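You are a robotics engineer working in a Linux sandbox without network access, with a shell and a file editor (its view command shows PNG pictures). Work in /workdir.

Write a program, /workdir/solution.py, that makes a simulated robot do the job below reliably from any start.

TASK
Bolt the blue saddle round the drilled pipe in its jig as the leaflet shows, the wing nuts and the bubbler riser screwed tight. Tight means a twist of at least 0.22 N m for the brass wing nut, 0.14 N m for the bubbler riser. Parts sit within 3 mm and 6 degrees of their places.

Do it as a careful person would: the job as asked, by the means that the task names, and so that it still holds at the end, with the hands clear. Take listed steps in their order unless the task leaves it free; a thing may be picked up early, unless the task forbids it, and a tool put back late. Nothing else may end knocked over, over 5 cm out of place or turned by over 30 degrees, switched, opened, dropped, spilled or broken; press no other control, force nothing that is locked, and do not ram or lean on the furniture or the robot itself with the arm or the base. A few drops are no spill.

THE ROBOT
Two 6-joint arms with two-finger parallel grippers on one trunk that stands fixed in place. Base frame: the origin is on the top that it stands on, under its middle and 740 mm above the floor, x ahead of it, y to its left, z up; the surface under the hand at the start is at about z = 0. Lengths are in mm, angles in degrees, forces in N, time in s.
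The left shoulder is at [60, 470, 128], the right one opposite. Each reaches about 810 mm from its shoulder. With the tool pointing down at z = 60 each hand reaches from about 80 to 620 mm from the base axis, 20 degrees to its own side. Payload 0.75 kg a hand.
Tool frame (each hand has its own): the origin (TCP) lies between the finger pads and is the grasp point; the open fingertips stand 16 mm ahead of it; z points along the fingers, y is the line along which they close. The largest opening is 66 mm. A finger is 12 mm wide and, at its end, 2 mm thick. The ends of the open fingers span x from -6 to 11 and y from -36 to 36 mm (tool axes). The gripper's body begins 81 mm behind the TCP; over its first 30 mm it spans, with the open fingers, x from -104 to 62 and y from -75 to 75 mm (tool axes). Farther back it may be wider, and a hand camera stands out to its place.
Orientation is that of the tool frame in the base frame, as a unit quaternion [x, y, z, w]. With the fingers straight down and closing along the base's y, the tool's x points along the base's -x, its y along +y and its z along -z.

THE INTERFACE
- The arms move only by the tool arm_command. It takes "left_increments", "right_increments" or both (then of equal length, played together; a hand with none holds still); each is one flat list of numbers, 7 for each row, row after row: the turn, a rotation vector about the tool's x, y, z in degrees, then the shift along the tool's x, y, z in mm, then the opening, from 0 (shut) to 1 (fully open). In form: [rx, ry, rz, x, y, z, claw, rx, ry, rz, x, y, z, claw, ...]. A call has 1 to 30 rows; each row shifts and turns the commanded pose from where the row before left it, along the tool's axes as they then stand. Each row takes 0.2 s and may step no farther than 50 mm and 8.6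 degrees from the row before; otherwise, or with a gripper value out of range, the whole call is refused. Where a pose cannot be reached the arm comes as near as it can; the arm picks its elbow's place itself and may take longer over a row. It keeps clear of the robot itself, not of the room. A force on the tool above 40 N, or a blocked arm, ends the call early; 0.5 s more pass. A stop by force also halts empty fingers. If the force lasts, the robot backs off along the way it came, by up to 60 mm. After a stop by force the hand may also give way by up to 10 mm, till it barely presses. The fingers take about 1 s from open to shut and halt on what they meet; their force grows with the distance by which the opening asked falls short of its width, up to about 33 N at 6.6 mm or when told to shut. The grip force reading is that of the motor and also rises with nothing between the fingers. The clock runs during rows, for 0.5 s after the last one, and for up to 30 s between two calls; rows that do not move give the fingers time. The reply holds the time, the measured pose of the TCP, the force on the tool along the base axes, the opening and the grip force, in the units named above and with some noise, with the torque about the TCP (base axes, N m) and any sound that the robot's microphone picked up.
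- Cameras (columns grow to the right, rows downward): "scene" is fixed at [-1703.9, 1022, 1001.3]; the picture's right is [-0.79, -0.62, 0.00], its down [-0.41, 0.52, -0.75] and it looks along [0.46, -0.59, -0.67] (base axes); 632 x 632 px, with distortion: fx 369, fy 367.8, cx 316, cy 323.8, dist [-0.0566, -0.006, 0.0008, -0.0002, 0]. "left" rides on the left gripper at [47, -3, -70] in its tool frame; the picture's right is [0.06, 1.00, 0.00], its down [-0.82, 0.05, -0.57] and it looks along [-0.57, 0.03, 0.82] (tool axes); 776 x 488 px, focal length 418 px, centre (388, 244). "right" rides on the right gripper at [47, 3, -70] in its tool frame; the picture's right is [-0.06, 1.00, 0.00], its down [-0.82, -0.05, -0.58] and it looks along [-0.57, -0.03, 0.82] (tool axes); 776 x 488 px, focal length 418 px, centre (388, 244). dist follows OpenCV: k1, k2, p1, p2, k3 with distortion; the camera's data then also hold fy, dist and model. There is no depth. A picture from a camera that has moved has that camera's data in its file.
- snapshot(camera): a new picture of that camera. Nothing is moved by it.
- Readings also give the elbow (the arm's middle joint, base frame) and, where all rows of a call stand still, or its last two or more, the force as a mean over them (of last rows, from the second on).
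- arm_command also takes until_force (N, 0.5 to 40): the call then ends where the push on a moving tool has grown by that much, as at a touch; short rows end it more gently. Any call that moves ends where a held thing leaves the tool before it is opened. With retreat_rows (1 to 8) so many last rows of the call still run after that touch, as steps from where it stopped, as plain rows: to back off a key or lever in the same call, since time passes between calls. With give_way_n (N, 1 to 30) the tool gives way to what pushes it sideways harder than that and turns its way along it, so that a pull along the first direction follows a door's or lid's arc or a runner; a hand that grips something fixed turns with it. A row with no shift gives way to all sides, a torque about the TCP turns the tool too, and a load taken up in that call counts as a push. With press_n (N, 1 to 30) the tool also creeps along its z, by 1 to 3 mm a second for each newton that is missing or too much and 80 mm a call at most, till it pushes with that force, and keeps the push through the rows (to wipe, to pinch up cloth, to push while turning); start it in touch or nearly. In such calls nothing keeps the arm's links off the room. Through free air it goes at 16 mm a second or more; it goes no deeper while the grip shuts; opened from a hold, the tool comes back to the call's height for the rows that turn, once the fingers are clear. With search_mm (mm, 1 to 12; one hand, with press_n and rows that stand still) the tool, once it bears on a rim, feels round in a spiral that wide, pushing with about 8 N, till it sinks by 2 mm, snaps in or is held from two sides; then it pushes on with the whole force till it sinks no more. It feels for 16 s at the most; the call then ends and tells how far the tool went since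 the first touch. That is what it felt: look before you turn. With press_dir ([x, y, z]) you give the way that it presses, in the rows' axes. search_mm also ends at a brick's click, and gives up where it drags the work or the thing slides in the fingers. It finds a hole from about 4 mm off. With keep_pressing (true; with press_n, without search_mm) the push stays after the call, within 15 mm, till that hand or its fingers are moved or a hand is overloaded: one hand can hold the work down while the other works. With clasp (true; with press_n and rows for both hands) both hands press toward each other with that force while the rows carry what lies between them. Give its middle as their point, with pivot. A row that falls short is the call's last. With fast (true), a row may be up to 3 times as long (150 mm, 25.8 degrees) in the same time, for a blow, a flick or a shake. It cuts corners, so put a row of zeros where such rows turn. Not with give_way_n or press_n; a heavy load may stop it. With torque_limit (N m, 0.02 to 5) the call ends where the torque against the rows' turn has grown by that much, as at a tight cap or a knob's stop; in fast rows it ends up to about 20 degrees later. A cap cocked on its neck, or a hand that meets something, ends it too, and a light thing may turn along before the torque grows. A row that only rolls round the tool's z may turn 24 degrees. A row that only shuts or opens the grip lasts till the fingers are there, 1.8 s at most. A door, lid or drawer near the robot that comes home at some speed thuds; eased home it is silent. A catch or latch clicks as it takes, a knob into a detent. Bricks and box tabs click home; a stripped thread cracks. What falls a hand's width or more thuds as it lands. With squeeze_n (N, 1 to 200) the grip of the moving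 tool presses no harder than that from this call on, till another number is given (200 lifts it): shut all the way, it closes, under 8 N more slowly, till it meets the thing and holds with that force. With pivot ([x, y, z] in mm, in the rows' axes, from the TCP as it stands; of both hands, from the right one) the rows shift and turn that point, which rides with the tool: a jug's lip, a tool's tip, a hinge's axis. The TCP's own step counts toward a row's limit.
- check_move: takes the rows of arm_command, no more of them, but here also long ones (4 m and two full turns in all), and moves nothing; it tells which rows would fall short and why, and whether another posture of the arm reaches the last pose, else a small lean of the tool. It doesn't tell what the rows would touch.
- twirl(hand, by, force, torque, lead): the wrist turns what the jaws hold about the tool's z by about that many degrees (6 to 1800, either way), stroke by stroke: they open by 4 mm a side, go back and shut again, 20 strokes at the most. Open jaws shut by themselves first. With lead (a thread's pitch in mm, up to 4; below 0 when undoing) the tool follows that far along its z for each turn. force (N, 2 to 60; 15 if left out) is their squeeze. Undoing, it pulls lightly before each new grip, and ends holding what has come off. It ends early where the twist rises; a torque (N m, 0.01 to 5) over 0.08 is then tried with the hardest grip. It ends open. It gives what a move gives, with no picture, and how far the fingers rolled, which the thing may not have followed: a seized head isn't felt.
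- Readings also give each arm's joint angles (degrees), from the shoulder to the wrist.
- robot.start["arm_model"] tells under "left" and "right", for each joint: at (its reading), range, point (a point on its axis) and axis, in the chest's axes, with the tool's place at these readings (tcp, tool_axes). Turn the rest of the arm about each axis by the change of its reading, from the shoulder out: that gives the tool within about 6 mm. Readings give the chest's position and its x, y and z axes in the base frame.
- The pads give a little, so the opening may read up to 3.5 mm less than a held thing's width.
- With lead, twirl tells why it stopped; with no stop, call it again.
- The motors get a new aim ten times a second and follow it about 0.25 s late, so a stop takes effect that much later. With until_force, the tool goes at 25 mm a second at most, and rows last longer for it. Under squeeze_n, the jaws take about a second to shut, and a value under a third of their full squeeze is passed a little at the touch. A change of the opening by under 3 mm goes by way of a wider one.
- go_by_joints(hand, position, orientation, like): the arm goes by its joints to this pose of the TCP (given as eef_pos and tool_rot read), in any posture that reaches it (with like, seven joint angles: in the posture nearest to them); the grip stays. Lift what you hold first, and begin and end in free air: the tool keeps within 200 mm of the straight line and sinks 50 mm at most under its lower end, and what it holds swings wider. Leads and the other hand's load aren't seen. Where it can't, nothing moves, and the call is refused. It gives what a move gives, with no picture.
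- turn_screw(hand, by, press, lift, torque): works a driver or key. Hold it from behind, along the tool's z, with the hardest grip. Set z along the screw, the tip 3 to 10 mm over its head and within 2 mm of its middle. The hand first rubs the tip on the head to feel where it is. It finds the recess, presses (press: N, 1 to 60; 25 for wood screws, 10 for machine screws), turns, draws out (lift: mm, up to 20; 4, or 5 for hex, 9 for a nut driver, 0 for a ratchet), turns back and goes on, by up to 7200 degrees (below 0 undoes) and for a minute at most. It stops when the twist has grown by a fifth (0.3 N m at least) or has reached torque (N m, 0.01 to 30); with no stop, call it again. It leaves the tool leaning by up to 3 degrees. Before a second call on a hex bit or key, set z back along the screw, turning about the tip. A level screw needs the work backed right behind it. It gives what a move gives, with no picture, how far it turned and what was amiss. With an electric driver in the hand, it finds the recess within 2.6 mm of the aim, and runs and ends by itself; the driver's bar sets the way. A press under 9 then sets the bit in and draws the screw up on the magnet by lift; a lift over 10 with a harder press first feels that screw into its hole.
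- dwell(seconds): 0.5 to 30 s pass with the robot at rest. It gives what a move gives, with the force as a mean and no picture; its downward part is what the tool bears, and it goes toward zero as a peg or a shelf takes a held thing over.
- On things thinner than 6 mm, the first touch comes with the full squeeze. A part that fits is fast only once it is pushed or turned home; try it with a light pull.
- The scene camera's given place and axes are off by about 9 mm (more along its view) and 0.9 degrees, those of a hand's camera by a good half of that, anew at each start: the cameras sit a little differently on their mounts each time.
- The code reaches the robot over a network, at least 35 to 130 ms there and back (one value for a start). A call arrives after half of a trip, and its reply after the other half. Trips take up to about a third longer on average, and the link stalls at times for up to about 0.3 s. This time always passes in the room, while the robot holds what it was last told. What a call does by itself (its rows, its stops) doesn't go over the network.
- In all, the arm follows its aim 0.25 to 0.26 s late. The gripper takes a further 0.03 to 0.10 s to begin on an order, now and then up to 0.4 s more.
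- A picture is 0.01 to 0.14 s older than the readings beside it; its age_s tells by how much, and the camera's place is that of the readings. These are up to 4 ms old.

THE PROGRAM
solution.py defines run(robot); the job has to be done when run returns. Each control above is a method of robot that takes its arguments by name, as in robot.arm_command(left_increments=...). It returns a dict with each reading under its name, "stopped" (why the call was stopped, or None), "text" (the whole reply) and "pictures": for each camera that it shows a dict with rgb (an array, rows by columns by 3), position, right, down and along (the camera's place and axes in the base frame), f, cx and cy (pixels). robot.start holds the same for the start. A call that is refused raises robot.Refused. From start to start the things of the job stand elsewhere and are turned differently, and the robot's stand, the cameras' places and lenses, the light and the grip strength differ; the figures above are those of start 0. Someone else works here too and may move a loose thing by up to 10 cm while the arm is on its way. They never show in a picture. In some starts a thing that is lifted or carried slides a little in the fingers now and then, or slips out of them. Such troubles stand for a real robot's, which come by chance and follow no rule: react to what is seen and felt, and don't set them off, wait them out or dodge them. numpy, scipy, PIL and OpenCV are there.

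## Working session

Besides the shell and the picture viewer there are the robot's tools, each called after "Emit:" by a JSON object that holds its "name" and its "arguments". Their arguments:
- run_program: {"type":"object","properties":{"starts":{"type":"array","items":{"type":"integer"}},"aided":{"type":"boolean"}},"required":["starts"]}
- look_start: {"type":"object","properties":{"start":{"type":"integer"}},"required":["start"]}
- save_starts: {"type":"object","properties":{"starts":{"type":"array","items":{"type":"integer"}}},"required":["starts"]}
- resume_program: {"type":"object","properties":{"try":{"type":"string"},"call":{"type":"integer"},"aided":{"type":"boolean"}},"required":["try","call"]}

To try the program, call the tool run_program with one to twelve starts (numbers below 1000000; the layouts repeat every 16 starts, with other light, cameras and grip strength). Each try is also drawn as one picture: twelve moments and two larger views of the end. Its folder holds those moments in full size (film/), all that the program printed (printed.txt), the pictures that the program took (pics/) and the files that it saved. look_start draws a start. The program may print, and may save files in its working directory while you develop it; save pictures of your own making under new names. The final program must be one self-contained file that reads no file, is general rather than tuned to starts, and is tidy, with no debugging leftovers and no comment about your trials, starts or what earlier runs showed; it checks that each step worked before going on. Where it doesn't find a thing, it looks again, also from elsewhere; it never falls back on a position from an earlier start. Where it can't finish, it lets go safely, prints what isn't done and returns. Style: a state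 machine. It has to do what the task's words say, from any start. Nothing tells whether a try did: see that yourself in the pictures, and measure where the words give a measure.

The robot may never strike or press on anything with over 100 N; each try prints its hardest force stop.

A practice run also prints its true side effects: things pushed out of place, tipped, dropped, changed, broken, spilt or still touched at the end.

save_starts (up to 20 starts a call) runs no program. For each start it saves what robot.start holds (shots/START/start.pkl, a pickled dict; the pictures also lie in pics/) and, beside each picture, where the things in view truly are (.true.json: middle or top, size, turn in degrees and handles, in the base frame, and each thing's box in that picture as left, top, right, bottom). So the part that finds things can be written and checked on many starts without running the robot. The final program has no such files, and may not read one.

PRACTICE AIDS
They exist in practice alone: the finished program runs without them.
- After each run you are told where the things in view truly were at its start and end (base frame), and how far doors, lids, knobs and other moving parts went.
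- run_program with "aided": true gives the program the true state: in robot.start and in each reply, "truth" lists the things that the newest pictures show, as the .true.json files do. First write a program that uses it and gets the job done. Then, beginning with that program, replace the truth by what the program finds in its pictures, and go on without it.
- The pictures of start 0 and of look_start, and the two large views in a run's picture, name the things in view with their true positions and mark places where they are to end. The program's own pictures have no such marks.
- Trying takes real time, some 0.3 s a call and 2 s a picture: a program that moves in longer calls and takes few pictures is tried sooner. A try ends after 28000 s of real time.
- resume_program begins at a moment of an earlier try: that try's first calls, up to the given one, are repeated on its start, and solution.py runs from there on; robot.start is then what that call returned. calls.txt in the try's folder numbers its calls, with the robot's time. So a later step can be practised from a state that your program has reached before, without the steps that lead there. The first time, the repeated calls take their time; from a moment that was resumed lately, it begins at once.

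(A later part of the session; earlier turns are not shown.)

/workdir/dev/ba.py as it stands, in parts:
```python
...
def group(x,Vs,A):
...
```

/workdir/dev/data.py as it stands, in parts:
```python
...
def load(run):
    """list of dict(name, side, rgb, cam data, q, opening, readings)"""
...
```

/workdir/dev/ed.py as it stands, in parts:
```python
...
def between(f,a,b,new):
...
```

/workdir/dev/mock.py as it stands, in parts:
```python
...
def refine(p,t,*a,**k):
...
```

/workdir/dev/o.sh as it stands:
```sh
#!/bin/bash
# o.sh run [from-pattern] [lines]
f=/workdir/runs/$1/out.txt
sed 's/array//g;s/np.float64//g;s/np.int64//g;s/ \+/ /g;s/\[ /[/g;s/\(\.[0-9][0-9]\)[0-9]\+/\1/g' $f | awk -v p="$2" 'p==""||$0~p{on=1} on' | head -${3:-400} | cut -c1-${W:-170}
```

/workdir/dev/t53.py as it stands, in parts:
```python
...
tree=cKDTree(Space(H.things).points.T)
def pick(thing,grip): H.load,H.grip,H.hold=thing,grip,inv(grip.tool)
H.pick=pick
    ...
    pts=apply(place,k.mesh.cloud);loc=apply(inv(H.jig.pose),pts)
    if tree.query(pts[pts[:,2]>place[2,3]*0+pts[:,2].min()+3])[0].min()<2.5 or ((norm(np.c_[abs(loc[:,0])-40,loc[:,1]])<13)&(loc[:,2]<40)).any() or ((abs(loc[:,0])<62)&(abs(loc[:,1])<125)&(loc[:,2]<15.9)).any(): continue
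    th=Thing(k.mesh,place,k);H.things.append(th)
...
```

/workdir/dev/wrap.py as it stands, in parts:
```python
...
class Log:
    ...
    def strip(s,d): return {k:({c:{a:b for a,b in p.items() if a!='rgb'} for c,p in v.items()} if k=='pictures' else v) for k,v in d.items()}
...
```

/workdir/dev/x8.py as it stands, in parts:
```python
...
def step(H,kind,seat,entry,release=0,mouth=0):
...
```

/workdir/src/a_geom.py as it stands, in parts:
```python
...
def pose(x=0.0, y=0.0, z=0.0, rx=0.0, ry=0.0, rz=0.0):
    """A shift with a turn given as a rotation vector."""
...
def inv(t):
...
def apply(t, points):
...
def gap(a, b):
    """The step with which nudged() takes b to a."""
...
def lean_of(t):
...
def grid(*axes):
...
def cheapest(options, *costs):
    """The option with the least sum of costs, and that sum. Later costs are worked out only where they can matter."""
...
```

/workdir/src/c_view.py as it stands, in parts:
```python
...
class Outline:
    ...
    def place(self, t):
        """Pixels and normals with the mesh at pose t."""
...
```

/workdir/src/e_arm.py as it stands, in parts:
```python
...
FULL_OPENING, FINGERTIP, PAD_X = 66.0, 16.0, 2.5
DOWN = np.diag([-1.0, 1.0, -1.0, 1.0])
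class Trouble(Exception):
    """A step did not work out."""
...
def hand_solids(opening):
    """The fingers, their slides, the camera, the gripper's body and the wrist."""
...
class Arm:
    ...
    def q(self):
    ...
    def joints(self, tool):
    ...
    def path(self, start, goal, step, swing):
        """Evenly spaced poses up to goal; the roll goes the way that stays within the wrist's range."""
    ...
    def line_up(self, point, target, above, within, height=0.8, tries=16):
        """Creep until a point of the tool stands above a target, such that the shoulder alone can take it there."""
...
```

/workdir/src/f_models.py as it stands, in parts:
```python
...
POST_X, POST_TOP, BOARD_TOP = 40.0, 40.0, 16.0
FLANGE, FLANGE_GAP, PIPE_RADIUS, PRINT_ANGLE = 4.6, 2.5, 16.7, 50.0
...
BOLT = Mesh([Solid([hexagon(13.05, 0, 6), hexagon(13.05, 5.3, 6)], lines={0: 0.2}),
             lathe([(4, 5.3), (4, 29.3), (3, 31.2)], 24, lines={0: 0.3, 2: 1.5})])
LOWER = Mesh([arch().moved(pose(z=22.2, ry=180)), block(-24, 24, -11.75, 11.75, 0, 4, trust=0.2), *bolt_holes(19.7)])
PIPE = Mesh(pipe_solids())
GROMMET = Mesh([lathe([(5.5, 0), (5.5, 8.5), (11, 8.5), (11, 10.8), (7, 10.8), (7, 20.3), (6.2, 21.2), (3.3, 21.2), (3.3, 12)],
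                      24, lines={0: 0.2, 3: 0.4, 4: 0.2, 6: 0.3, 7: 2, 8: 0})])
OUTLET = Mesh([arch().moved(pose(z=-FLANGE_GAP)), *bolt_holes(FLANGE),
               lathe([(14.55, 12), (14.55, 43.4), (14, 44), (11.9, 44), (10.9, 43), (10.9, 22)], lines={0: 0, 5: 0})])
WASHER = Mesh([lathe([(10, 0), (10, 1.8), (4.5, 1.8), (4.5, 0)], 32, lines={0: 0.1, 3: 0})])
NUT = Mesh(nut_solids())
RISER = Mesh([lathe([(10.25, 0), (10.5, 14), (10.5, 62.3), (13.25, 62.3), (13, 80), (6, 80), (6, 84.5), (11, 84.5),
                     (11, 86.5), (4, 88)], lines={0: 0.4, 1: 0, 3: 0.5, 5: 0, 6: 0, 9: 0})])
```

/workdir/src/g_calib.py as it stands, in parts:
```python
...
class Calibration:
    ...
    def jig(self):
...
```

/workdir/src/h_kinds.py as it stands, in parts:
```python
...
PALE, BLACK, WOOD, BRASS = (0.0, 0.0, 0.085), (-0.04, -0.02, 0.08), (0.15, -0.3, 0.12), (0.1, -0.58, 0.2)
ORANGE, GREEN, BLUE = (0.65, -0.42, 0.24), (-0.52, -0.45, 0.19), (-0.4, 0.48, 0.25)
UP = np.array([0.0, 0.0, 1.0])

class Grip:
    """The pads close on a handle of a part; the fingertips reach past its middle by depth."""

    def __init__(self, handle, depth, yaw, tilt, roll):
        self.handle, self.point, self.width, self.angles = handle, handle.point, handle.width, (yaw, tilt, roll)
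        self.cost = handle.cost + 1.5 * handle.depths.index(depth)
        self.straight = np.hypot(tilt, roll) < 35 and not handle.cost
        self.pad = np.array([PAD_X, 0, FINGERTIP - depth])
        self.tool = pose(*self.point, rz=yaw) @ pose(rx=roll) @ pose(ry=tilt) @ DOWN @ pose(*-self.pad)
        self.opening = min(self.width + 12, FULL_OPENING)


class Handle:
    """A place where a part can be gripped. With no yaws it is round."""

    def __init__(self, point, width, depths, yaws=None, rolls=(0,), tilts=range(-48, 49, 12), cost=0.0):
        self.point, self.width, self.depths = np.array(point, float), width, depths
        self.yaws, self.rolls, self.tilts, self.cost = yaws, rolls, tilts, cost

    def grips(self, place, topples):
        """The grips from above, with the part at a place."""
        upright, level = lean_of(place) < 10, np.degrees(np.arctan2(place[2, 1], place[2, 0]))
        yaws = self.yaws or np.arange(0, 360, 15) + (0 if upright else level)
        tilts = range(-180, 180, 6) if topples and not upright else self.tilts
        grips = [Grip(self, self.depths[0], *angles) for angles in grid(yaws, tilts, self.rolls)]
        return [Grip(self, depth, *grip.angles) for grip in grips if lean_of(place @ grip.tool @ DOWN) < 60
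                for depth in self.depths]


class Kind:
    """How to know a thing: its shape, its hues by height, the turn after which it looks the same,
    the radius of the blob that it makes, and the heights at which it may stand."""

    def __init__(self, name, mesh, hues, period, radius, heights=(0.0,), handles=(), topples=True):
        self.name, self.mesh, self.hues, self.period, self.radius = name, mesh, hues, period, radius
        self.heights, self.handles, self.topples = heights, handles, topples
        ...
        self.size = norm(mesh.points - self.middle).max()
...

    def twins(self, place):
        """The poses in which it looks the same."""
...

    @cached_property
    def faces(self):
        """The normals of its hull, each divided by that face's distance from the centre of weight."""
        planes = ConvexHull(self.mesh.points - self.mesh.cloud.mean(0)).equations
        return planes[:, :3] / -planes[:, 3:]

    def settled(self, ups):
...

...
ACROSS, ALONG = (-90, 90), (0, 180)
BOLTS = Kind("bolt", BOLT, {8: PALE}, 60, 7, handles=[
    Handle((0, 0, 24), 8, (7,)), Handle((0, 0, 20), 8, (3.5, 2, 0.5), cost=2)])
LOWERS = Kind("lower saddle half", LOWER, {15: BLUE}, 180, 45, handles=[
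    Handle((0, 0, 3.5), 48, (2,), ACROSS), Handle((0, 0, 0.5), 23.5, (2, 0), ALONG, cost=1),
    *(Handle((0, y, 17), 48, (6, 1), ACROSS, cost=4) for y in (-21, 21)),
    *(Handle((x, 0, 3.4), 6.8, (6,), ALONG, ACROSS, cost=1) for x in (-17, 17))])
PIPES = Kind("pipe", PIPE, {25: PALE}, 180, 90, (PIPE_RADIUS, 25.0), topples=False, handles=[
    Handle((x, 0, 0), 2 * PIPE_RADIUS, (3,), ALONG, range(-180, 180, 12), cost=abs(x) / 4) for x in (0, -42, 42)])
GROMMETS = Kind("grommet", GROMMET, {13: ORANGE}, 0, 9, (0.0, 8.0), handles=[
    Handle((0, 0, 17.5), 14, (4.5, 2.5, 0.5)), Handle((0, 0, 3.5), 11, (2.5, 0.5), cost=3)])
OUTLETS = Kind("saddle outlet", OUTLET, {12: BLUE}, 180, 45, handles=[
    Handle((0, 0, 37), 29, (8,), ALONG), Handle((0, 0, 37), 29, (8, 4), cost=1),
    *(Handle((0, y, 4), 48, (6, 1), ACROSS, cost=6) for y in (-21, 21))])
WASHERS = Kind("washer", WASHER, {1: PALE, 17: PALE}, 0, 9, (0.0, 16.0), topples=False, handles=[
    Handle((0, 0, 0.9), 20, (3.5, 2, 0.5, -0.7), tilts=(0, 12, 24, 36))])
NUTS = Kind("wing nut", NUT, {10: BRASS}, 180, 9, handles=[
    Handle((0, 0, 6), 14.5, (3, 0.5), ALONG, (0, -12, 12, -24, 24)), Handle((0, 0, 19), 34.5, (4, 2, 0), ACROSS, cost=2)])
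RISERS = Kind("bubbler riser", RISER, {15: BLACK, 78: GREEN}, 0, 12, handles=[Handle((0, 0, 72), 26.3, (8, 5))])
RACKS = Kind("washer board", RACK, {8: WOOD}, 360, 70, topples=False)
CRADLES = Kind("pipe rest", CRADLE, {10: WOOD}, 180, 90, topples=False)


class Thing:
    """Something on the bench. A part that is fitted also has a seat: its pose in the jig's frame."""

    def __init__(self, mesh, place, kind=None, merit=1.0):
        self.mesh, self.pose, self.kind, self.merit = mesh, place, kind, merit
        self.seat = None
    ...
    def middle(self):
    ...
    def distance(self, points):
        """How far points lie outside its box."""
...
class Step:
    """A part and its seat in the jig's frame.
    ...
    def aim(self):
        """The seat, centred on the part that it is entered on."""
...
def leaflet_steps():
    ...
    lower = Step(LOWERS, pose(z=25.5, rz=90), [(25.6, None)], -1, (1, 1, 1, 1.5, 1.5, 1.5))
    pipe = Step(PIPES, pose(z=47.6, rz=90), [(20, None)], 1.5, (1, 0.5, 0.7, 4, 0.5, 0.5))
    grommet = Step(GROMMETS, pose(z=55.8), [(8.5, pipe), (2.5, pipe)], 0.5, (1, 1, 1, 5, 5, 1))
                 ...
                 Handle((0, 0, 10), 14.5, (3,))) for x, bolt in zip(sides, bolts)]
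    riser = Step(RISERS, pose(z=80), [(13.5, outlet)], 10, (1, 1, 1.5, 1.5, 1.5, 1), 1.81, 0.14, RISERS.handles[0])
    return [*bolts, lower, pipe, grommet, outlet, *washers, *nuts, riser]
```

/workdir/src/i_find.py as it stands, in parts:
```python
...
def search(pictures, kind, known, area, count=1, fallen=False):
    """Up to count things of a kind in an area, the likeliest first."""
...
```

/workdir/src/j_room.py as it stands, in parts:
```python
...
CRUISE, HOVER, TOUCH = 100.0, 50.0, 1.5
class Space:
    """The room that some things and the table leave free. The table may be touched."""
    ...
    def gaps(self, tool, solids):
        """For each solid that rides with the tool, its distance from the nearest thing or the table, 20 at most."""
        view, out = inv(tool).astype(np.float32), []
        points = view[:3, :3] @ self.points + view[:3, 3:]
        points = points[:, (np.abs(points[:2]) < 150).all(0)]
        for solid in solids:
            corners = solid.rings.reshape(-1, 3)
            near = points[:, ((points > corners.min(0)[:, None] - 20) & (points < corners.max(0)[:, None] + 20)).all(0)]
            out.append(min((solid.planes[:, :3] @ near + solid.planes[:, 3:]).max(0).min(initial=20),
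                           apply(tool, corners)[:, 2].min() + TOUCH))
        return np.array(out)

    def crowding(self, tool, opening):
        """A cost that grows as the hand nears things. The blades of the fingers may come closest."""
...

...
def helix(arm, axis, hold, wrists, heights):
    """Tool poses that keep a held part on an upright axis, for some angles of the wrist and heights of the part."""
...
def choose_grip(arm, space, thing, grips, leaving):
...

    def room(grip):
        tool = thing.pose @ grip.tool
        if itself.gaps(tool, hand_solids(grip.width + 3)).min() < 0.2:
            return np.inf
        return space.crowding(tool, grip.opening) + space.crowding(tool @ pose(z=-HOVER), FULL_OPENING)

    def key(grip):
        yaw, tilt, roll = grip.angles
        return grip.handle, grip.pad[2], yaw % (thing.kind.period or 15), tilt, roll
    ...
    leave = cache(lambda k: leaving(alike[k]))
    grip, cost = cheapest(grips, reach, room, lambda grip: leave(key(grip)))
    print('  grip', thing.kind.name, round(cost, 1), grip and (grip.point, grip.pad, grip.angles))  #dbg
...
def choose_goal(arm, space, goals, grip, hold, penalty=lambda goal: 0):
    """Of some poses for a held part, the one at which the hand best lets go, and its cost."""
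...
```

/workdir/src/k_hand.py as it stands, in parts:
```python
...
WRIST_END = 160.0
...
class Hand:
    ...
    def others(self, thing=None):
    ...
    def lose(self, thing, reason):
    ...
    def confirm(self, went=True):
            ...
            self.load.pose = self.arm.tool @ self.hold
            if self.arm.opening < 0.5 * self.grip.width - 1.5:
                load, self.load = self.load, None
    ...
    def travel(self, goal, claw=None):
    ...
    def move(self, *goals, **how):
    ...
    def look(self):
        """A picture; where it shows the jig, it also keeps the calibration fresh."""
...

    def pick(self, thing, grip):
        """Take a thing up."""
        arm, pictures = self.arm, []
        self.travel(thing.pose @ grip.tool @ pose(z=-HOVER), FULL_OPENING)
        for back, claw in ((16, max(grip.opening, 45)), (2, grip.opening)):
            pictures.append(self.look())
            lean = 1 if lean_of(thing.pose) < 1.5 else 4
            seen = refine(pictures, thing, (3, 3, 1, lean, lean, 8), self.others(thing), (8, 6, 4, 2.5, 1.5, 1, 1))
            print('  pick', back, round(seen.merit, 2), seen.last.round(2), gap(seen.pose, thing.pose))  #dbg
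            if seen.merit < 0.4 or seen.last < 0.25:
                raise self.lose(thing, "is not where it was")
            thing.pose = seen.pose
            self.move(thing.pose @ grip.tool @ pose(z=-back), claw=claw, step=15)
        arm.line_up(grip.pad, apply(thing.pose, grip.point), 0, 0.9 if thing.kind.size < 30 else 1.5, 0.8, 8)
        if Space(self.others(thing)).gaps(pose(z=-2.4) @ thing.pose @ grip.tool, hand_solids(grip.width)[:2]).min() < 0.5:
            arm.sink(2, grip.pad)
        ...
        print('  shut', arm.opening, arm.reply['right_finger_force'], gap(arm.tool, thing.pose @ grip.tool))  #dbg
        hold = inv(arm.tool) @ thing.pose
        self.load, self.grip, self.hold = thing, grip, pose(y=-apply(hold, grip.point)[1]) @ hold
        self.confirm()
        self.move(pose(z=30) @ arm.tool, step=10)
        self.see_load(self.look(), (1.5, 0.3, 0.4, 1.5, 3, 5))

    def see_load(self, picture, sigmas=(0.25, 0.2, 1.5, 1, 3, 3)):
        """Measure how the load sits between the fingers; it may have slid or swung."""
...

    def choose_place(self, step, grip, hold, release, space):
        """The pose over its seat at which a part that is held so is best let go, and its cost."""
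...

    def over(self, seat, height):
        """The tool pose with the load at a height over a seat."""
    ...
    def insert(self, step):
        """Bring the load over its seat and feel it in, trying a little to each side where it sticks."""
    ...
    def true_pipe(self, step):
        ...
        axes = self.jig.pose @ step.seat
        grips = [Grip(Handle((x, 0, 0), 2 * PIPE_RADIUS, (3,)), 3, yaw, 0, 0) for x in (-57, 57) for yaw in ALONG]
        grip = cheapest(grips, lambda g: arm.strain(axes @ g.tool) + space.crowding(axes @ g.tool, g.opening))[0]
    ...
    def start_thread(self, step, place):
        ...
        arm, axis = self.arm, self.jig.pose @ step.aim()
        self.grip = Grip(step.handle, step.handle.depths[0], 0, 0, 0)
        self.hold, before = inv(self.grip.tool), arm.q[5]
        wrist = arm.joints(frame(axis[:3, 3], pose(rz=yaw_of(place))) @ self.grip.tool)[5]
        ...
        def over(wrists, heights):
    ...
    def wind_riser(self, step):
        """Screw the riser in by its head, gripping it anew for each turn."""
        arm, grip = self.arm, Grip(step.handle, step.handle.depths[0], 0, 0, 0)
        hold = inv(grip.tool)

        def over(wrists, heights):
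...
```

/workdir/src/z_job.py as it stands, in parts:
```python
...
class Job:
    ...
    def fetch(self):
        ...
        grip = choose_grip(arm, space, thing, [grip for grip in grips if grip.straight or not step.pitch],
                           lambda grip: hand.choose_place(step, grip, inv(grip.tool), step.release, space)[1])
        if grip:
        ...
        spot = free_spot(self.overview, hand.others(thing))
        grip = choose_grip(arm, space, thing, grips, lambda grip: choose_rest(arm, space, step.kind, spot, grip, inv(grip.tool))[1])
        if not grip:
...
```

View /workdir/v/a.png

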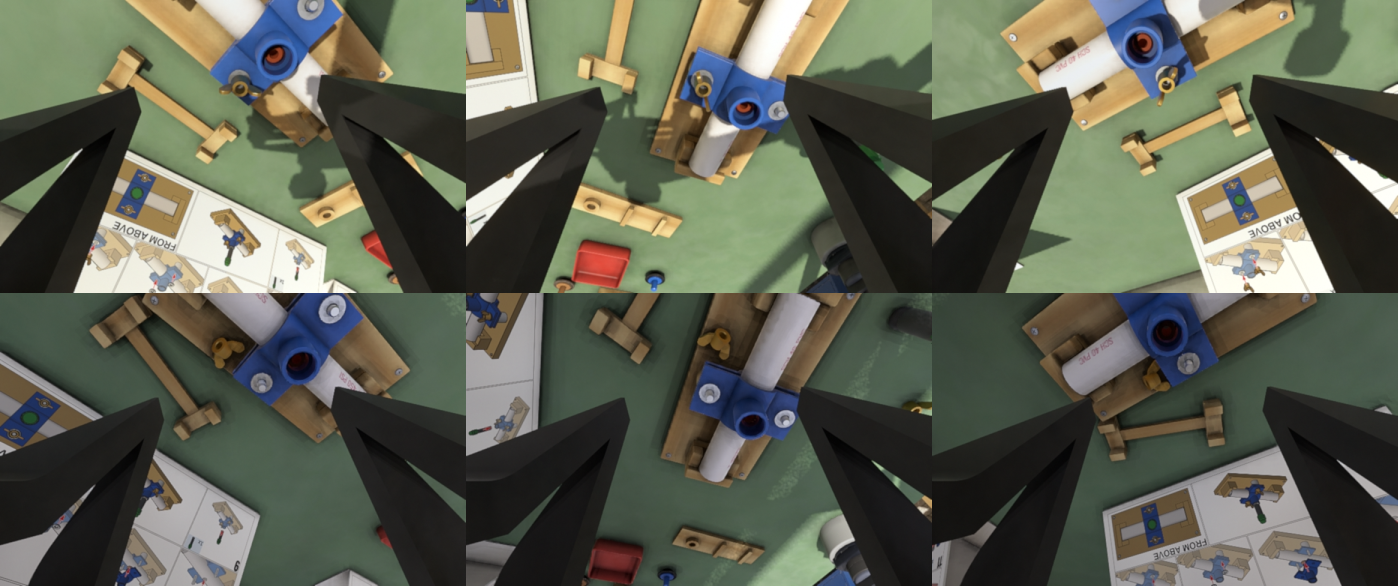

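```bash
cd /workdir; pkill -f t53.py; python3 - <<'E'
import sys;sys.path.insert(0,'dev')
from lib import *
import re
for run in ('016_start4','019_start3','020_start1','020_start3','021_start3'):
    L=pickle.load(open(f'runs/{run}/log.pkl','rb'))
    for i,(n,k,r) in enumerate(L):
        if 'left the tool' in str(r.get('stopped')):
            prev=[(j,L[j][2]) for j in range(i) if 'right_eef_pos' in L[j][2]][-3:]
            print(run,i,r['stopped'][:20],'rows',len(k['right_increments'])//7,[(round(p['time_s'],1),p['right_eef_pos']) for j,p in prev],'->',r['time_s'],r['right_eef_pos'])
E
grep -n "load" runs/016*/out.txt runs/017*/out.txt runs/018*/out.txt runs/019*/out.txt runs/02*/out.txt | python3 -c "
import sys,re
for l in sys.stdin:
    m=re.search(r'load ([\d.]+) ([\d.]+) \[(.*)\]',l)
    if m:
        v=[float(x) for x in m.group(3).split()]
        if (v[0]**2+v[2]**2)**.5>1.8: print(l.strip()[:120])
"; W=200 dev/o.sh 016_start4 "fetch lower" 22
```

```text
016_start4 123 stopped in row 9 (ri rows 18 [(181.3, [159.3, -113.1, 28.8]), (183.0, [159.0, -114.1, 28.9]), (184.2, [158.9, -113.4, 59.1])] -> 187.3 [206.5, -126.5, 129.9]
019_start3 121 stopped in row 3 (ri rows 4 [(790.9, [264.7, -193.0, 99.0]), (792.2, [264.6, -192.7, 85.8]), (794.8, [266.2, -190.9, 85.1])] -> 795.9 [267.1, -189.3, 91.8]
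020_start1 1133 stopped in row 15 (r rows 16 [(1405.9, [312.2, -369.7, 23.0]), (1407.3, [312.6, -369.5, 23.0]), (1408.7, [314.3, -369.1, 51.8])] -> 1412.5 [344.2, -207.1, 141.7]
020_start3 311 stopped in row 15 (r rows 30 [(416.9, [343.9, -194.0, 94.3]), (418.3, [343.7, -193.4, 90.9]), (419.8, [343.7, -193.0, 90.8])] -> 425.4 [345.7, -192.2, 91.0]
021_start3 47 stopped in row 8 (ri rows 16 [(451.9, [328.9, -434.6, 21.0]), (453.4, [328.5, -435.1, 20.3]), (454.6, [330.1, -436.2, 49.5])] -> 457.1 [339.1, -375.1, 139.3]
runs/016_start3/out.txt:44:  load 0.53 6.4 [-1.85 -0.03  2.57 -0.16  0.21  0.93]
runs/016_start4/out.txt:25:  load 0.53 7.0 [2.14 0.01 0.67 0.53 5.71 3.15]
runs/017_start3/out.txt:48:  load 0.56 18.2 [-2.56 -0.2   5.06 -1.72 27.88  5.34]
runs/020_start1/out.txt:182:  load 0.66 28.3 [ 1.84  0.14 -0.24 -0.27  3.26  0.01]
runs/020_start1/out.txt:190:  load 0.65 28.3 [ 2.32 -0.07 -0.67  0.08  4.17 -0.13]
runs/020_start1/out.txt:200:  load 0.64 28.3 [ 2.3   0.16 -0.54 -0.31  4.23 -0.01]
runs/020_start1/out.txt:210:  load 0.63 28.3 [ 1.95  0.1  -0.62 -0.17  3.56  0.03]
runs/020_start1/out.txt:246:  load 0.67 28.2 [ 2.24 -0.49 -0.94  0.95  4.45  0.24]
runs/020_start1/out.txt:277:  load 0.64 28.0 [ 2.69  0.29 -0.45 -0.39  4.67 -0.11]
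runs/020_start1/out.txt:285:  load 0.64 28.0 [ 2.89 -0.07 -0.58  0.1   5.29  0.01]
runs/020_start1/out.txt:295:  load 0.65 28.1 [ 2.49  0.12 -0.75 -0.24  4.61  0.11]
runs/020_start1/out.txt:305:  load 0.65 28.1 [ 2.58 -0.67 -1.49  1.02  5.01 -0.59]
runs/020_start1/out.txt:315:  load 0.66 28.1 [ 2.91  0.1  -1.45 -0.24  5.75 -0.16]
runs/020_start1/out.txt:325:  load 0.68 28.1 [ 2.95  0.27 -1.96 -0.56  6.19  0.05]
runs/020_start1/out.txt:394:  load 0.64 28.2 [ 3.01  0.06 -0.5  -0.05  5.23 -0.11]
runs/020_start1/out.txt:402:  load 0.65 28.3 [ 3.64  0.53 -1.01 -0.98  6.72 -0.17]
runs/020_start1/out.txt:412:  load 0.65 28.3 [ 3.8   0.23 -1.46 -0.44  7.03 -0.06]
runs/020_start1/out.txt:422:  load 0.65 28.3 [ 2.08  0.02 -1.02 -0.02  4.05  0.09]
runs/020_start1/out.txt:459:  load 0.7 28.4 [ 2.64 -1.24 -2.4   1.54  5.74 -1.7 ]
runs/020_start1/out.txt:480:  load 0.67 28.1 [ 2.65  0.24 -0.38 -0.37  4.64  0.05]
runs/020_start1/out.txt:488:  load 0.63 28.1 [ 3.39  0.57 -0.85 -1.08  6.06 -0.13]
runs/020_start1/out.txt:496:  load 0.66 28.1 [ 1.73 -0.07 -0.55  0.13  3.19  0.06]
runs/020_start1/out.txt:506:  load 0.66 28.1 [ 2.39 -0.18 -1.06  0.27  4.42 -0.36]
runs/020_start1/out.txt:516:  load 0.62 28.1 [ 2.84  0.21 -1.34 -0.41  5.49  0.07]
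runs/020_start1/out.txt:524:  load 0.65 28.1 [ 3.2   0.1  -1.92 -0.14  6.54  0.08]
runs/020_start1/out.txt:532:  load 0.64 28.1 [ 2.5   0.01 -1.92 -0.14  5.51 -0.09]
runs/020_start1/out.txt:542:  load 0.66 28.3 [ 1.5   0.17 -1.72 -0.11  3.97  0.41]
runs/020_start1/out.txt:584:  load 0.67 28.1 [ 2.18  0.33 -0.35 -0.54  3.78  0.22]
runs/020_start1/out.txt:609:  load 0.66 28.1 [ 2.3   0.04 -0.44 -0.07  4.12  0.04]
runs/020_start1/out.txt:619:  load 0.64 28.2 [ 1.92  0.07 -0.5  -0.16  3.55  0.19]
runs/020_start1/out.txt:629:  load 0.66 28.2 [ 1.83  0.08 -0.58 -0.14  3.34  0.1 ]
runs/020_start1/out.txt:644:  load 0.66 28.2 [ 2.32  0.18 -0.98 -0.28  4.44  0.07]
runs/020_start1/out.txt:654:  load 0.67 28.2 [ 3.12  0.52 -1.78 -0.96  6.17  0.18]
runs/020_start1/out.txt:685:  load 0.63 28.0 [ 2.17  0.14 -0.29 -0.12  3.8  -0.07]
runs/020_start1/out.txt:751:  load 0.61 13.5 [ 2.4  -0.02  0.07 -0.1   4.37 -0.61]
runs/020_start3/out.txt:233:  load 0.63 13.1 [ 0.7   0.07  2.69 -0.21  2.59 -0.36]
>> fetch lower saddle half 170.9
 grip lower saddle half 0.0 (([0., -21., 17.]), ([2.5, 0. , 10. ]), ((-90), (0), (0)))
 pick 16 0.92 0.93 [-0.18 -0.27 -0.04 -0.04 -0.34 -0.2 ]
 pick 2 0.86 0.83 [0.15 0.07 0.18 -0.26 -0.23 -0.04]
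 settled [0.69 0.74 0.78 0.3 0.09 -0.24]
 shut 47.3 20.6 [0.4 -0.27 0.9 0.08 0.23 -0.14]
 load 0.83 47.3 [0.81 0.01 0.13 -0.55 0.06 -0.47]
>> fit lower saddle half 184.2
 ! 123 stopped in row 9 (right hand): the held thing left the tool; the commanded pose is now the measured one ["right joints allow a turn about the tool's z of: [150.0, -190.0]", 'stopped in row 9 (r
TROUBLE the lower saddle half is not in the hand
>> recover lower saddle half 187.3
>> choose lower saddle half 190.9
== choose lower saddle half @ call 126 shot 35
>> fetch lower saddle half 190.9
>> find lower saddle half 190.9
 found lower saddle half [(([140.43, -67.28, 19.34, -178.4 , -21.96, 0.54]), (0.84))]
>> fetch lower saddle half 203.7
 grip lower saddle half inf None
TROUBLE no grip
>> recover lower saddle half 203.7
>> choose lower saddle half 208.6
== choose lower saddle half @ call 135 shot 38
```

```bash
cd /workdir; python3 - <<'E'
import sys;sys.path.insert(0,'dev');from ed import *
between(H,'class Grip:','class Kind:','''class Grip:
    """The pads close on a handle of a part; the fingertips reach past its middle by depth.

    tool is the hand's pose in the part's frame as it comes, and hold the part's pose in the hand's frame afterwards:
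    a part that is taken askew comes square between the pads.
    """

    def __init__(self, handle, depth, yaw=0, tilt=0, roll=0, skew=0):
        self.handle, self.point, self.width, self.angles = handle, handle.point, handle.width, (yaw, tilt, roll, skew)
        self.cost = handle.cost + 1.5 * handle.depths.index(depth) + abs(skew) / 5
        self.straight = np.hypot(tilt, roll) < 35 and not handle.cost
        self.pad = np.array([PAD_X, 0, FINGERTIP - depth])
        self.opening = min(self.width + (12 if handle.cost < 4 else 8), FULL_OPENING)
        outer, inner = pose(*self.point, rz=yaw) @ pose(rx=roll), pose(ry=tilt) @ DOWN @ pose(*-self.pad)
        self.tool, self.hold = outer @ pose(rx=skew) @ inner, inv(outer @ inner)


class Handle:
    """A place where a part can be gripped. With no yaws it is round."""

    def __init__(self, point, width, depths, yaws=None, rolls=(0,), tilts=range(-48, 49, 12), skews=(0,), cost=0.0):
        self.point, self.width, self.depths = np.array(point, float), width, depths
        self.yaws, self.rolls, self.tilts, self.skews, self.cost = yaws, rolls, tilts, skews, cost

    def grips(self, place, topples):
        """The grips from above, with the part at a place."""
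        upright, level = lean_of(place) < 10, np.degrees(np.arctan2(place[2, 1], place[2, 0]))
        yaws = self.yaws or np.arange(0, 360, 15) + (0 if upright else level)
        tilts = range(-180, 180, 6) if topples and not upright else self.tilts
        angles = grid(yaws, tilts, self.rolls, self.skews)
        turns = Rotation.from_euler("ZXY", np.c_[angles[:, 0], angles[:, 2] + angles[:, 3], angles[:, 1]], degrees=True)
        return [Grip(self, depth, *row) for row in angles[turns.apply(UP) @ place[2, :3] > 0.5] for depth in self.depths]


''')
between(H,'BOLTS = Kind(','RACKS = Kind(','''BOLTS = Kind("bolt", BOLT, {8: PALE}, 60, 7, handles=[
    Handle((0, 0, 24), 8, (7,)), Handle((0, 0, 20), 8, (3.5, 2, 0.5), cost=2),
    Handle((0, 0, 12), 8, (3.5, 2), cost=5), Handle((0, 0, 2.6), 14, (4, 2), cost=6)])
LOWERS = Kind("lower saddle half", LOWER, {15: BLUE}, 180, 45, handles=[
    Handle((0, 0, 3.5), 48, (2,), ACROSS), Handle((0, 0, 0.5), 23.5, (2, 0), ALONG, cost=1),
    *(Handle((0, y, 17), 48, (6, 1), ACROSS, cost=4) for y in (-42, -21, 21, 42)),
    *(Handle((x, 0, 3.4), 6.8, (6,), ALONG, ACROSS, cost=1) for x in (-17, 17)),
    *(Handle((x, y, 17.4), 4.6, (6,), ALONG, ACROSS, cost=8) for x in (-17, 17) for y in (-32, 32))])
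PIPES = Kind("pipe", PIPE, {25: PALE}, 180, 90, (PIPE_RADIUS, 25.0), topples=False, handles=[
    Handle((x, 0, 0), 2 * PIPE_RADIUS, (4.5,), ALONG, range(-180, 180, 12), cost=abs(x) / 3) for x in (0, -20, 20, -42, 42)])
GROMMETS = Kind("grommet", GROMMET, {13: ORANGE}, 0, 9, (0.0, 8.0), handles=[
    Handle((0, 0, 17.5), 14, (4.5, 2.5, 0.5)), Handle((0, 0, 3.5), 11, (2.5, 0.5), cost=3),
    Handle((0, 0, 9.6), 22, (4, 1.5), cost=7), Handle((0, 0, 10.6), 21.2, (2,), range(0, 360, 30), ACROSS, cost=9)])
OUTLETS = Kind("saddle outlet", OUTLET, {12: BLUE}, 180, 45, handles=[
    Handle((0, 0, 37), 29, (8,), ALONG), Handle((0, 0, 37), 29, (8, 4), cost=1),
    *(Handle((0, y, 4), 48, (6, 1), ACROSS, cost=6) for y in (-42, -21, 21, 42)),
    *(Handle((x, y, 2.3), 4.6, (6,), ALONG, ACROSS, cost=8) for x in (-17, 17) for y in (-32, 32))])
WASHERS = Kind("washer", WASHER, {1: PALE, 17: PALE}, 0, 9, (0.0, 16.0), topples=False, handles=[
    Handle((0, 0, 0.9), 20, (5.5, 3.5, 2, 0.5, -0.7), tilts=(0, 12, 24, 36))])
NUTS = Kind("wing nut", NUT, {10: BRASS}, 180, 9, handles=[
    Handle((0, 0, 6), 14.5, (3, 0.5), ALONG, skews=(0, -12, 12, -24, 24)), Handle((0, 0, 19), 34.5, (4, 2, 0), ACROSS, cost=2),
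    Handle((0, 0, 6.3), 12.7, (0.5, -2), ALONG, ACROSS, skews=(0, -15, 15), cost=9),
    Handle((0, 0, -0.5), 16.3, (3, 1), (-120, -90, -60, 60, 90, 120), cost=9),
    *(Handle((x, 0, 19), 8.5, (3, 1), ACROSS, cost=12) for x in (-13, 13))])
RISERS = Kind("bubbler riser", RISER, {15: BLACK, 78: GREEN}, 0, 12, handles=[
    Handle((0, 0, 72), 26.3, (8, 5)), *(Handle((0, 0, z), 21, (7, 4), cost=4) for z in (48, 20))])
''')
sub(H,'''    riser = Step(RISERS, pose(z=80), [(13.5, outlet)], 10, (1, 1, 1.5''','''    riser = Step(RISERS, pose(z=82.6), [(10.8, outlet)], 6, (1, 1, 1.5''')
sub(J,'''        return space.crowding(tool, grip.opening) + space.crowding(tool @ pose(z=-HOVER), FULL_OPENING)
''','''        return sum(space.crowding(tool @ pose(z=-back), grip.opening) for back in (0, 20, HOVER))
''')
sub(J,'yaw, tilt, roll = grip.angles','yaw, tilt, roll, _ = grip.angles')
between(K,'    def pick(self','        arm.line_up(grip.pad','''    def pick(self, thing, grip):
        """Take a thing up. Where there is room, the fingers come wide open, so that it is well seen."""
        arm, space, pictures = self.arm, Space(self.others(thing)), []
        roomy = all(space.crowding(thing.pose @ grip.tool @ pose(z=-back), claw) < 8 for back, claw in ((35, 66), (16, 55)))
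        self.travel(thing.pose @ grip.tool @ pose(z=-HOVER), FULL_OPENING if roomy else grip.opening)
        for back, claw in ((16, max(grip.opening, 45 * roomy)), (2, grip.opening)):
            pictures.append(self.look())
            lean = 1 if lean_of(thing.pose) < 1.5 else 4
            seen = refine(pictures, thing, (3, 3, 1, lean, lean, 8), self.others(thing), (8, 6, 4, 2.5, 1.5, 1, 1))
            print('  pick', back, roomy, round(seen.merit, 2), seen.last.round(2), gap(seen.pose, thing.pose))  #dbg
            if seen.merit < 0.4 or seen.last < 0.25:
                raise self.lose(thing, "is not where it was")
            thing.pose = seen.pose
            self.move(thing.pose @ grip.tool @ pose(z=-back), claw=claw, step=15)
''')
sub(K,"if Space(self.others(thing)).gaps(pose(z=-2.4)","if space.gaps(pose(z=-2.4)")
sub(K,'''        hold = inv(arm.tool) @ thing.pose
''','''        hold = inv(arm.tool) @ thing.pose @ grip.tool @ grip.hold
        overhung = self.jig.distance(thing.middle) < 5 and thing.middle[2] < POST_TOP - 5
''')
sub(K,'''        self.move(pose(z=30) @ arm.tool, step=10)
        self.see_load(self.look(), (1.5, 0.3, 0.4, 1.5, 3, 5))''','''        self.move(arm.tool @ pose(z=-40) if overhung else pose(z=30) @ arm.tool, step=10)
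        self.see_load(self.look(), (1.5, 0.3, 0.4, 1.5 + abs(grip.angles[3]) / 4, 3, 5))''')
between(K,'    def choose_place(','    def over(self','''    def choose_place(self, step, grip, hold, space):
        """The pose at which a part that is held so is best let go, its height over the seat, and the cost."""
        for extra in range(4):
            release = max(step.release, 0) + extra if extra else step.release
            seat = pose(z=max(release, 0)) @ self.jig.pose @ step.aim()
            goals = step.kind.twins(seat)
            if step.pitch:
                goals = [tool @ hold for tool in helix(self.arm, seat, hold, np.arange(-WRIST_END, 0, 15), 0)]
            goal, cost = choose_goal(self.arm, space, goals, grip, hold,
                                     lambda goal: bool(step.pitch) * (self.arm.joints(goal @ inv(hold))[5] + WRIST_END) / 30)
            if goal is not None:
                break
        return goal, release, cost + 0.4 * extra

    def choose_seat(self, step):
        """The seat in the jig's frame, turned as suits the load, and the height at which the fingers must let go."""
        goal, release, _ = self.choose_place(step, self.grip, self.hold, Space(self.others()))
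        if goal is None:
            raise Trouble(f"the {step.kind.name} can't be fitted as it is held")
        return pose(z=-max(release, 0)) @ inv(self.jig.pose) @ goal, release

''')
sub(K,"Grip(Handle((x, 0, 0), 2 * PIPE_RADIUS, (3,)), 3, yaw, 0, 0)","Grip(Handle((x, 0, 0), 2 * PIPE_RADIUS, (4,)), 4, yaw)")
sub(K,"        self.grip = Grip(step.handle, step.handle.depths[0], 0, 0, 0)\n        self.hold, before = inv(self.grip.tool), arm.q[5]","        self.grip = Grip(step.handle, step.handle.depths[0])\n        self.hold, before = self.grip.hold, arm.q[5]")
sub(K,"        arm, grip = self.arm, Grip(step.handle, step.handle.depths[0], 0, 0, 0)\n        hold = inv(grip.tool)\n","        arm, grip = self.arm, Grip(step.handle, step.handle.depths[0])\n        hold = grip.hold\n")
sub(Z,"hand.choose_place(step, grip, inv(grip.tool), step.release, space)[1])","hand.choose_place(step, grip, grip.hold, space)[2])")
sub(Z,"spot, grip, inv(grip.tool))[1])","spot, grip, grip.hold)[1])")
sub(K,"if self.arm.opening < 0.5 * self.grip.width - 1.5:","if self.arm.opening < max(0.5 * self.grip.width - 1.5, 0.8):")
sub(H,"[(20, None)], 1.5,","[(20, None)], 2,")
E
sed -i 's/H.load,H.grip,H.hold=thing,grip,inv(grip.tool)/H.load,H.grip,H.hold=thing,grip,grip.hold/' dev/t53.py dev/t22.py
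sed -i 's/if tree.query(pts\[pts\[:,2\]>place\[2,3\]\*0+pts\[:,2\].min()+3\])/if tree.query(np.c_[pts[:,:2],np.maximum(pts[:,2],pts[:,2].min()+3)])/' dev/t53.py
for s in 8 1; do (OMP_NUM_THREADS=1 timeout 500 python3 -u dev/t53.py $s 24 > v/mc$s.txt 2>&1 &) ; done; sleep 120; tail -n 20 v/mc[18].txt
```

```text
==> v/mc1.txt <==

==> v/mc8.txt <==
  none -22 -54 lean 97 gap 4.3
```

```bash
cd /workdir; tail -n 20 v/mc[18].txt; pkill -f t53.py; OMP_NUM_THREADS=1 timeout -s INT 60 python3 -u -m cProfile -s cumtime dev/t53.py 1 4 2>&1 | head -40 | cut -c1-150
```

```text
==> v/mc1.txt <==

==> v/mc8.txt <==
  none -22 -54 lean 97 gap 4.3
  none -30 33 lean 97 gap 6.4
         8681245 function calls (8663988 primitive calls) in 59.683 seconds

   Ordered by: cumulative time

   ncalls  tottime  percall  cumtime  percall filename:lineno(function)
    392/1    0.010    0.000   59.685   59.685 {built-in method builtins.exec}
        1    0.020    0.020   59.685   59.685 t53.py:1(<module>)
        3    0.001    0.000   57.172   19.057 z_job:135(fetch)
        3    0.003    0.001   55.892   18.631 j_room.py:76(choose_grip)
   2610/3    0.219    0.000   55.884   18.628 a_geom.py:111(cheapest)
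    15634   23.860    0.002   45.078    0.003 j_room.py:12(gaps)
     4708    0.055    0.000   44.633    0.009 j_room.py:84(room)
    10926    0.091    0.000   42.243    0.004 j_room.py:24(crowding)
     3554    0.027    0.000   41.564    0.012 {built-in method builtins.sum}
    14212    0.087    0.000   41.536    0.003 j_room.py:88(<genexpr>)
  1024373   18.612    0.000   18.612    0.000 {method 'reduce' of 'numpy.ufunc' objects}
   156353    0.205    0.000   16.781    0.000 {method 'all' of 'numpy.ndarray' objects}
   156365    0.121    0.000   16.576    0.000 _methods.py:66(_all)
      684    0.005    0.000    7.890    0.012 j_room.py:96(<lambda>)
      668    0.003    0.000    7.883    0.012 j_room.py:95(<lambda>)
      668    0.003    0.000    7.880    0.012 z_job:144(<lambda>)
      668    0.040    0.000    7.877    0.012 k_hand.py:192(choose_place)
     2607    0.007    0.000    7.062    0.003 j_room.py:101(choose_goal)
    28854    0.099    0.000    6.349    0.000 e_arm.py:65(joints)
    28867    1.220    0.000    5.897    0.000 d_kin.py:15(joints_for)
    15642    0.073    0.000    3.950    0.000 k_hand.py:201(<lambda>)
   141553    0.404    0.000    3.695    0.000 a_geom.py:12(turn)
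    21881    0.078    0.000    3.551    0.000 j_room.py:70(awkwardness)
     6240    0.043    0.000    3.223    0.001 j_room.py:80(reach)
   141553    3.107    0.000    3.107    0.000 {Rodrigues}
    13212    0.163    0.000    3.074    0.000 e_arm.py:114(strain)
    83820    0.442    0.000    2.777    0.000 a_geom.py:20(pose)
       56    0.005    0.000    2.370    0.042 __init__.py:1(<module>)
   448735    0.331    0.000    1.608    0.000 {method 'min' of 'numpy.ndarray' objects}
    15641    0.155    0.000    1.586    0.000 j_room.py:103(<lambda>)
    98026    0.706    0.000    1.486    0.000 a_geom.py:35(inv)
      267    0.003    0.000    1.336    0.005 j_room.py:104(<lambda>)
   448804    0.179    0.000    1.277    0.000 _methods.py:45(_amin)
        3    0.000    0.000    1.275    0.425 h_kinds.py:141(grips)
       12    0.058    0.005    1.275    0.106 h_kinds.py:32(grips)
```

```bash
cd /workdir; python3 - <<'E'
import sys;sys.path.insert(0,'dev');from ed import *
between(J,'        view, out = inv(tool)','    def crowding(','''        view, out = inv(tool).astype(np.float32), []
        points = view[:3, :3] @ self.points + view[:3, 3:]
        points = points.compress((np.abs(points[:2]) < 150).all(0), 1)
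        for solid in solids:
            near = points.compress(((points > solid.bounds[0] - 20) & (points < solid.bounds[1] + 20)).all(0), 1)
            out.append(min((solid.planes[:, :3] @ near + solid.planes[:, 3:]).max(0).min(initial=20),
                           (solid.rings @ tool[2, :3]).min() + tool[2, 3] + TOUCH))
        return np.array(out)

''')
sub(B,'''    @cached_property
    def planes(self):''','''    @cached_property
    def bounds(self):
        return np.float32([self.rings.min((0, 1)), self.rings.max((0, 1))])[..., None]

    @cached_property
    def planes(self):''')
sub(J,'''    def room(grip):
        tool = thing.pose @ grip.tool
        if itself.gaps(tool, hand_solids(grip.width + 3)).min() < 0.2:
            return np.inf
        return sum(space.crowding(tool @ pose(z=-back), grip.opening) for back in (0, 20, HOVER))
''','''    def room(grip):
        tool = thing.pose @ grip.tool
        return np.inf if itself.gaps(tool, hand_solids(grip.width + 3)).min() < 0.2 else space.crowding(tool, grip.opening)

    def way(grip):
        return sum(space.crowding(thing.pose @ grip.tool @ pose(z=-back), grip.opening) for back in (20, HOVER))
''')
sub(J,'cheapest(grips, reach, room, lambda','cheapest(grips, reach, room, way, lambda')
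E
OMP_NUM_THREADS=1 timeout -s INT 60 python3 -u -m cProfile -s cumtime dev/t53.py 1 6 2>&1 | head -24 | cut -c1-150
```

```text
bolt {'set_down': 3, 'fit': 3} t 7.6
         18491550 function calls (18471788 primitive calls) in 49.585 seconds

   Ordered by: cumulative time

   ncalls  tottime  percall  cumtime  percall filename:lineno(function)
    392/1    0.009    0.000   49.586   49.586 {built-in method builtins.exec}
        1    0.032    0.032   49.586   49.586 t53.py:1(<module>)
        6    0.002    0.000   45.864    7.644 z_job:135(fetch)
        9    0.007    0.001   43.322    4.814 j_room.py:75(choose_grip)
   5098/9    0.502    0.000   43.300    4.811 a_geom.py:111(cheapest)
     1675    0.009    0.000   19.565    0.012 j_room.py:96(<lambda>)
     1651    0.006    0.000   19.552    0.012 j_room.py:95(<lambda>)
    86124    0.270    0.000   17.337    0.000 e_arm.py:65(joints)
     5089    0.012    0.000   16.462    0.003 j_room.py:101(choose_goal)
    86137    3.276    0.000   16.055    0.000 d_kin.py:15(joints_for)
    33830    8.466    0.000   15.228    0.000 j_room.py:12(gaps)
    56340    0.203    0.000   14.389    0.000 j_room.py:69(awkwardness)
    58488    0.704    0.000   13.241    0.000 e_arm.py:114(strain)
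    15812    0.105    0.000   11.980    0.001 j_room.py:83(room)
     1168    0.004    0.000   10.632    0.009 z_job:144(<lambda>)
     1168    0.059    0.000   10.629    0.009 k_hand.py:192(choose_place)
    18018    0.106    0.000   10.507    0.001 j_room.py:23(crowding)
    18720    0.122    0.000    9.280    0.000 j_room.py:79(reach)
```

```bash
cd /workdir && ls && wc -l src/*
```

```text
dev
keep
pics
runs
shots
solution.py
src
start0
v
   121 src/a_geom.py
   104 src/b_mesh.py
   201 src/c_view.py
    26 src/d_kin.py
   221 src/e_arm.py
    81 src/f_models.py
   109 src/g_calib.py
   195 src/h_kinds.py
   200 src/i_find.py
   126 src/j_room.py
   403 src/k_hand.py
   249 src/z_job.py
  2036 total
```

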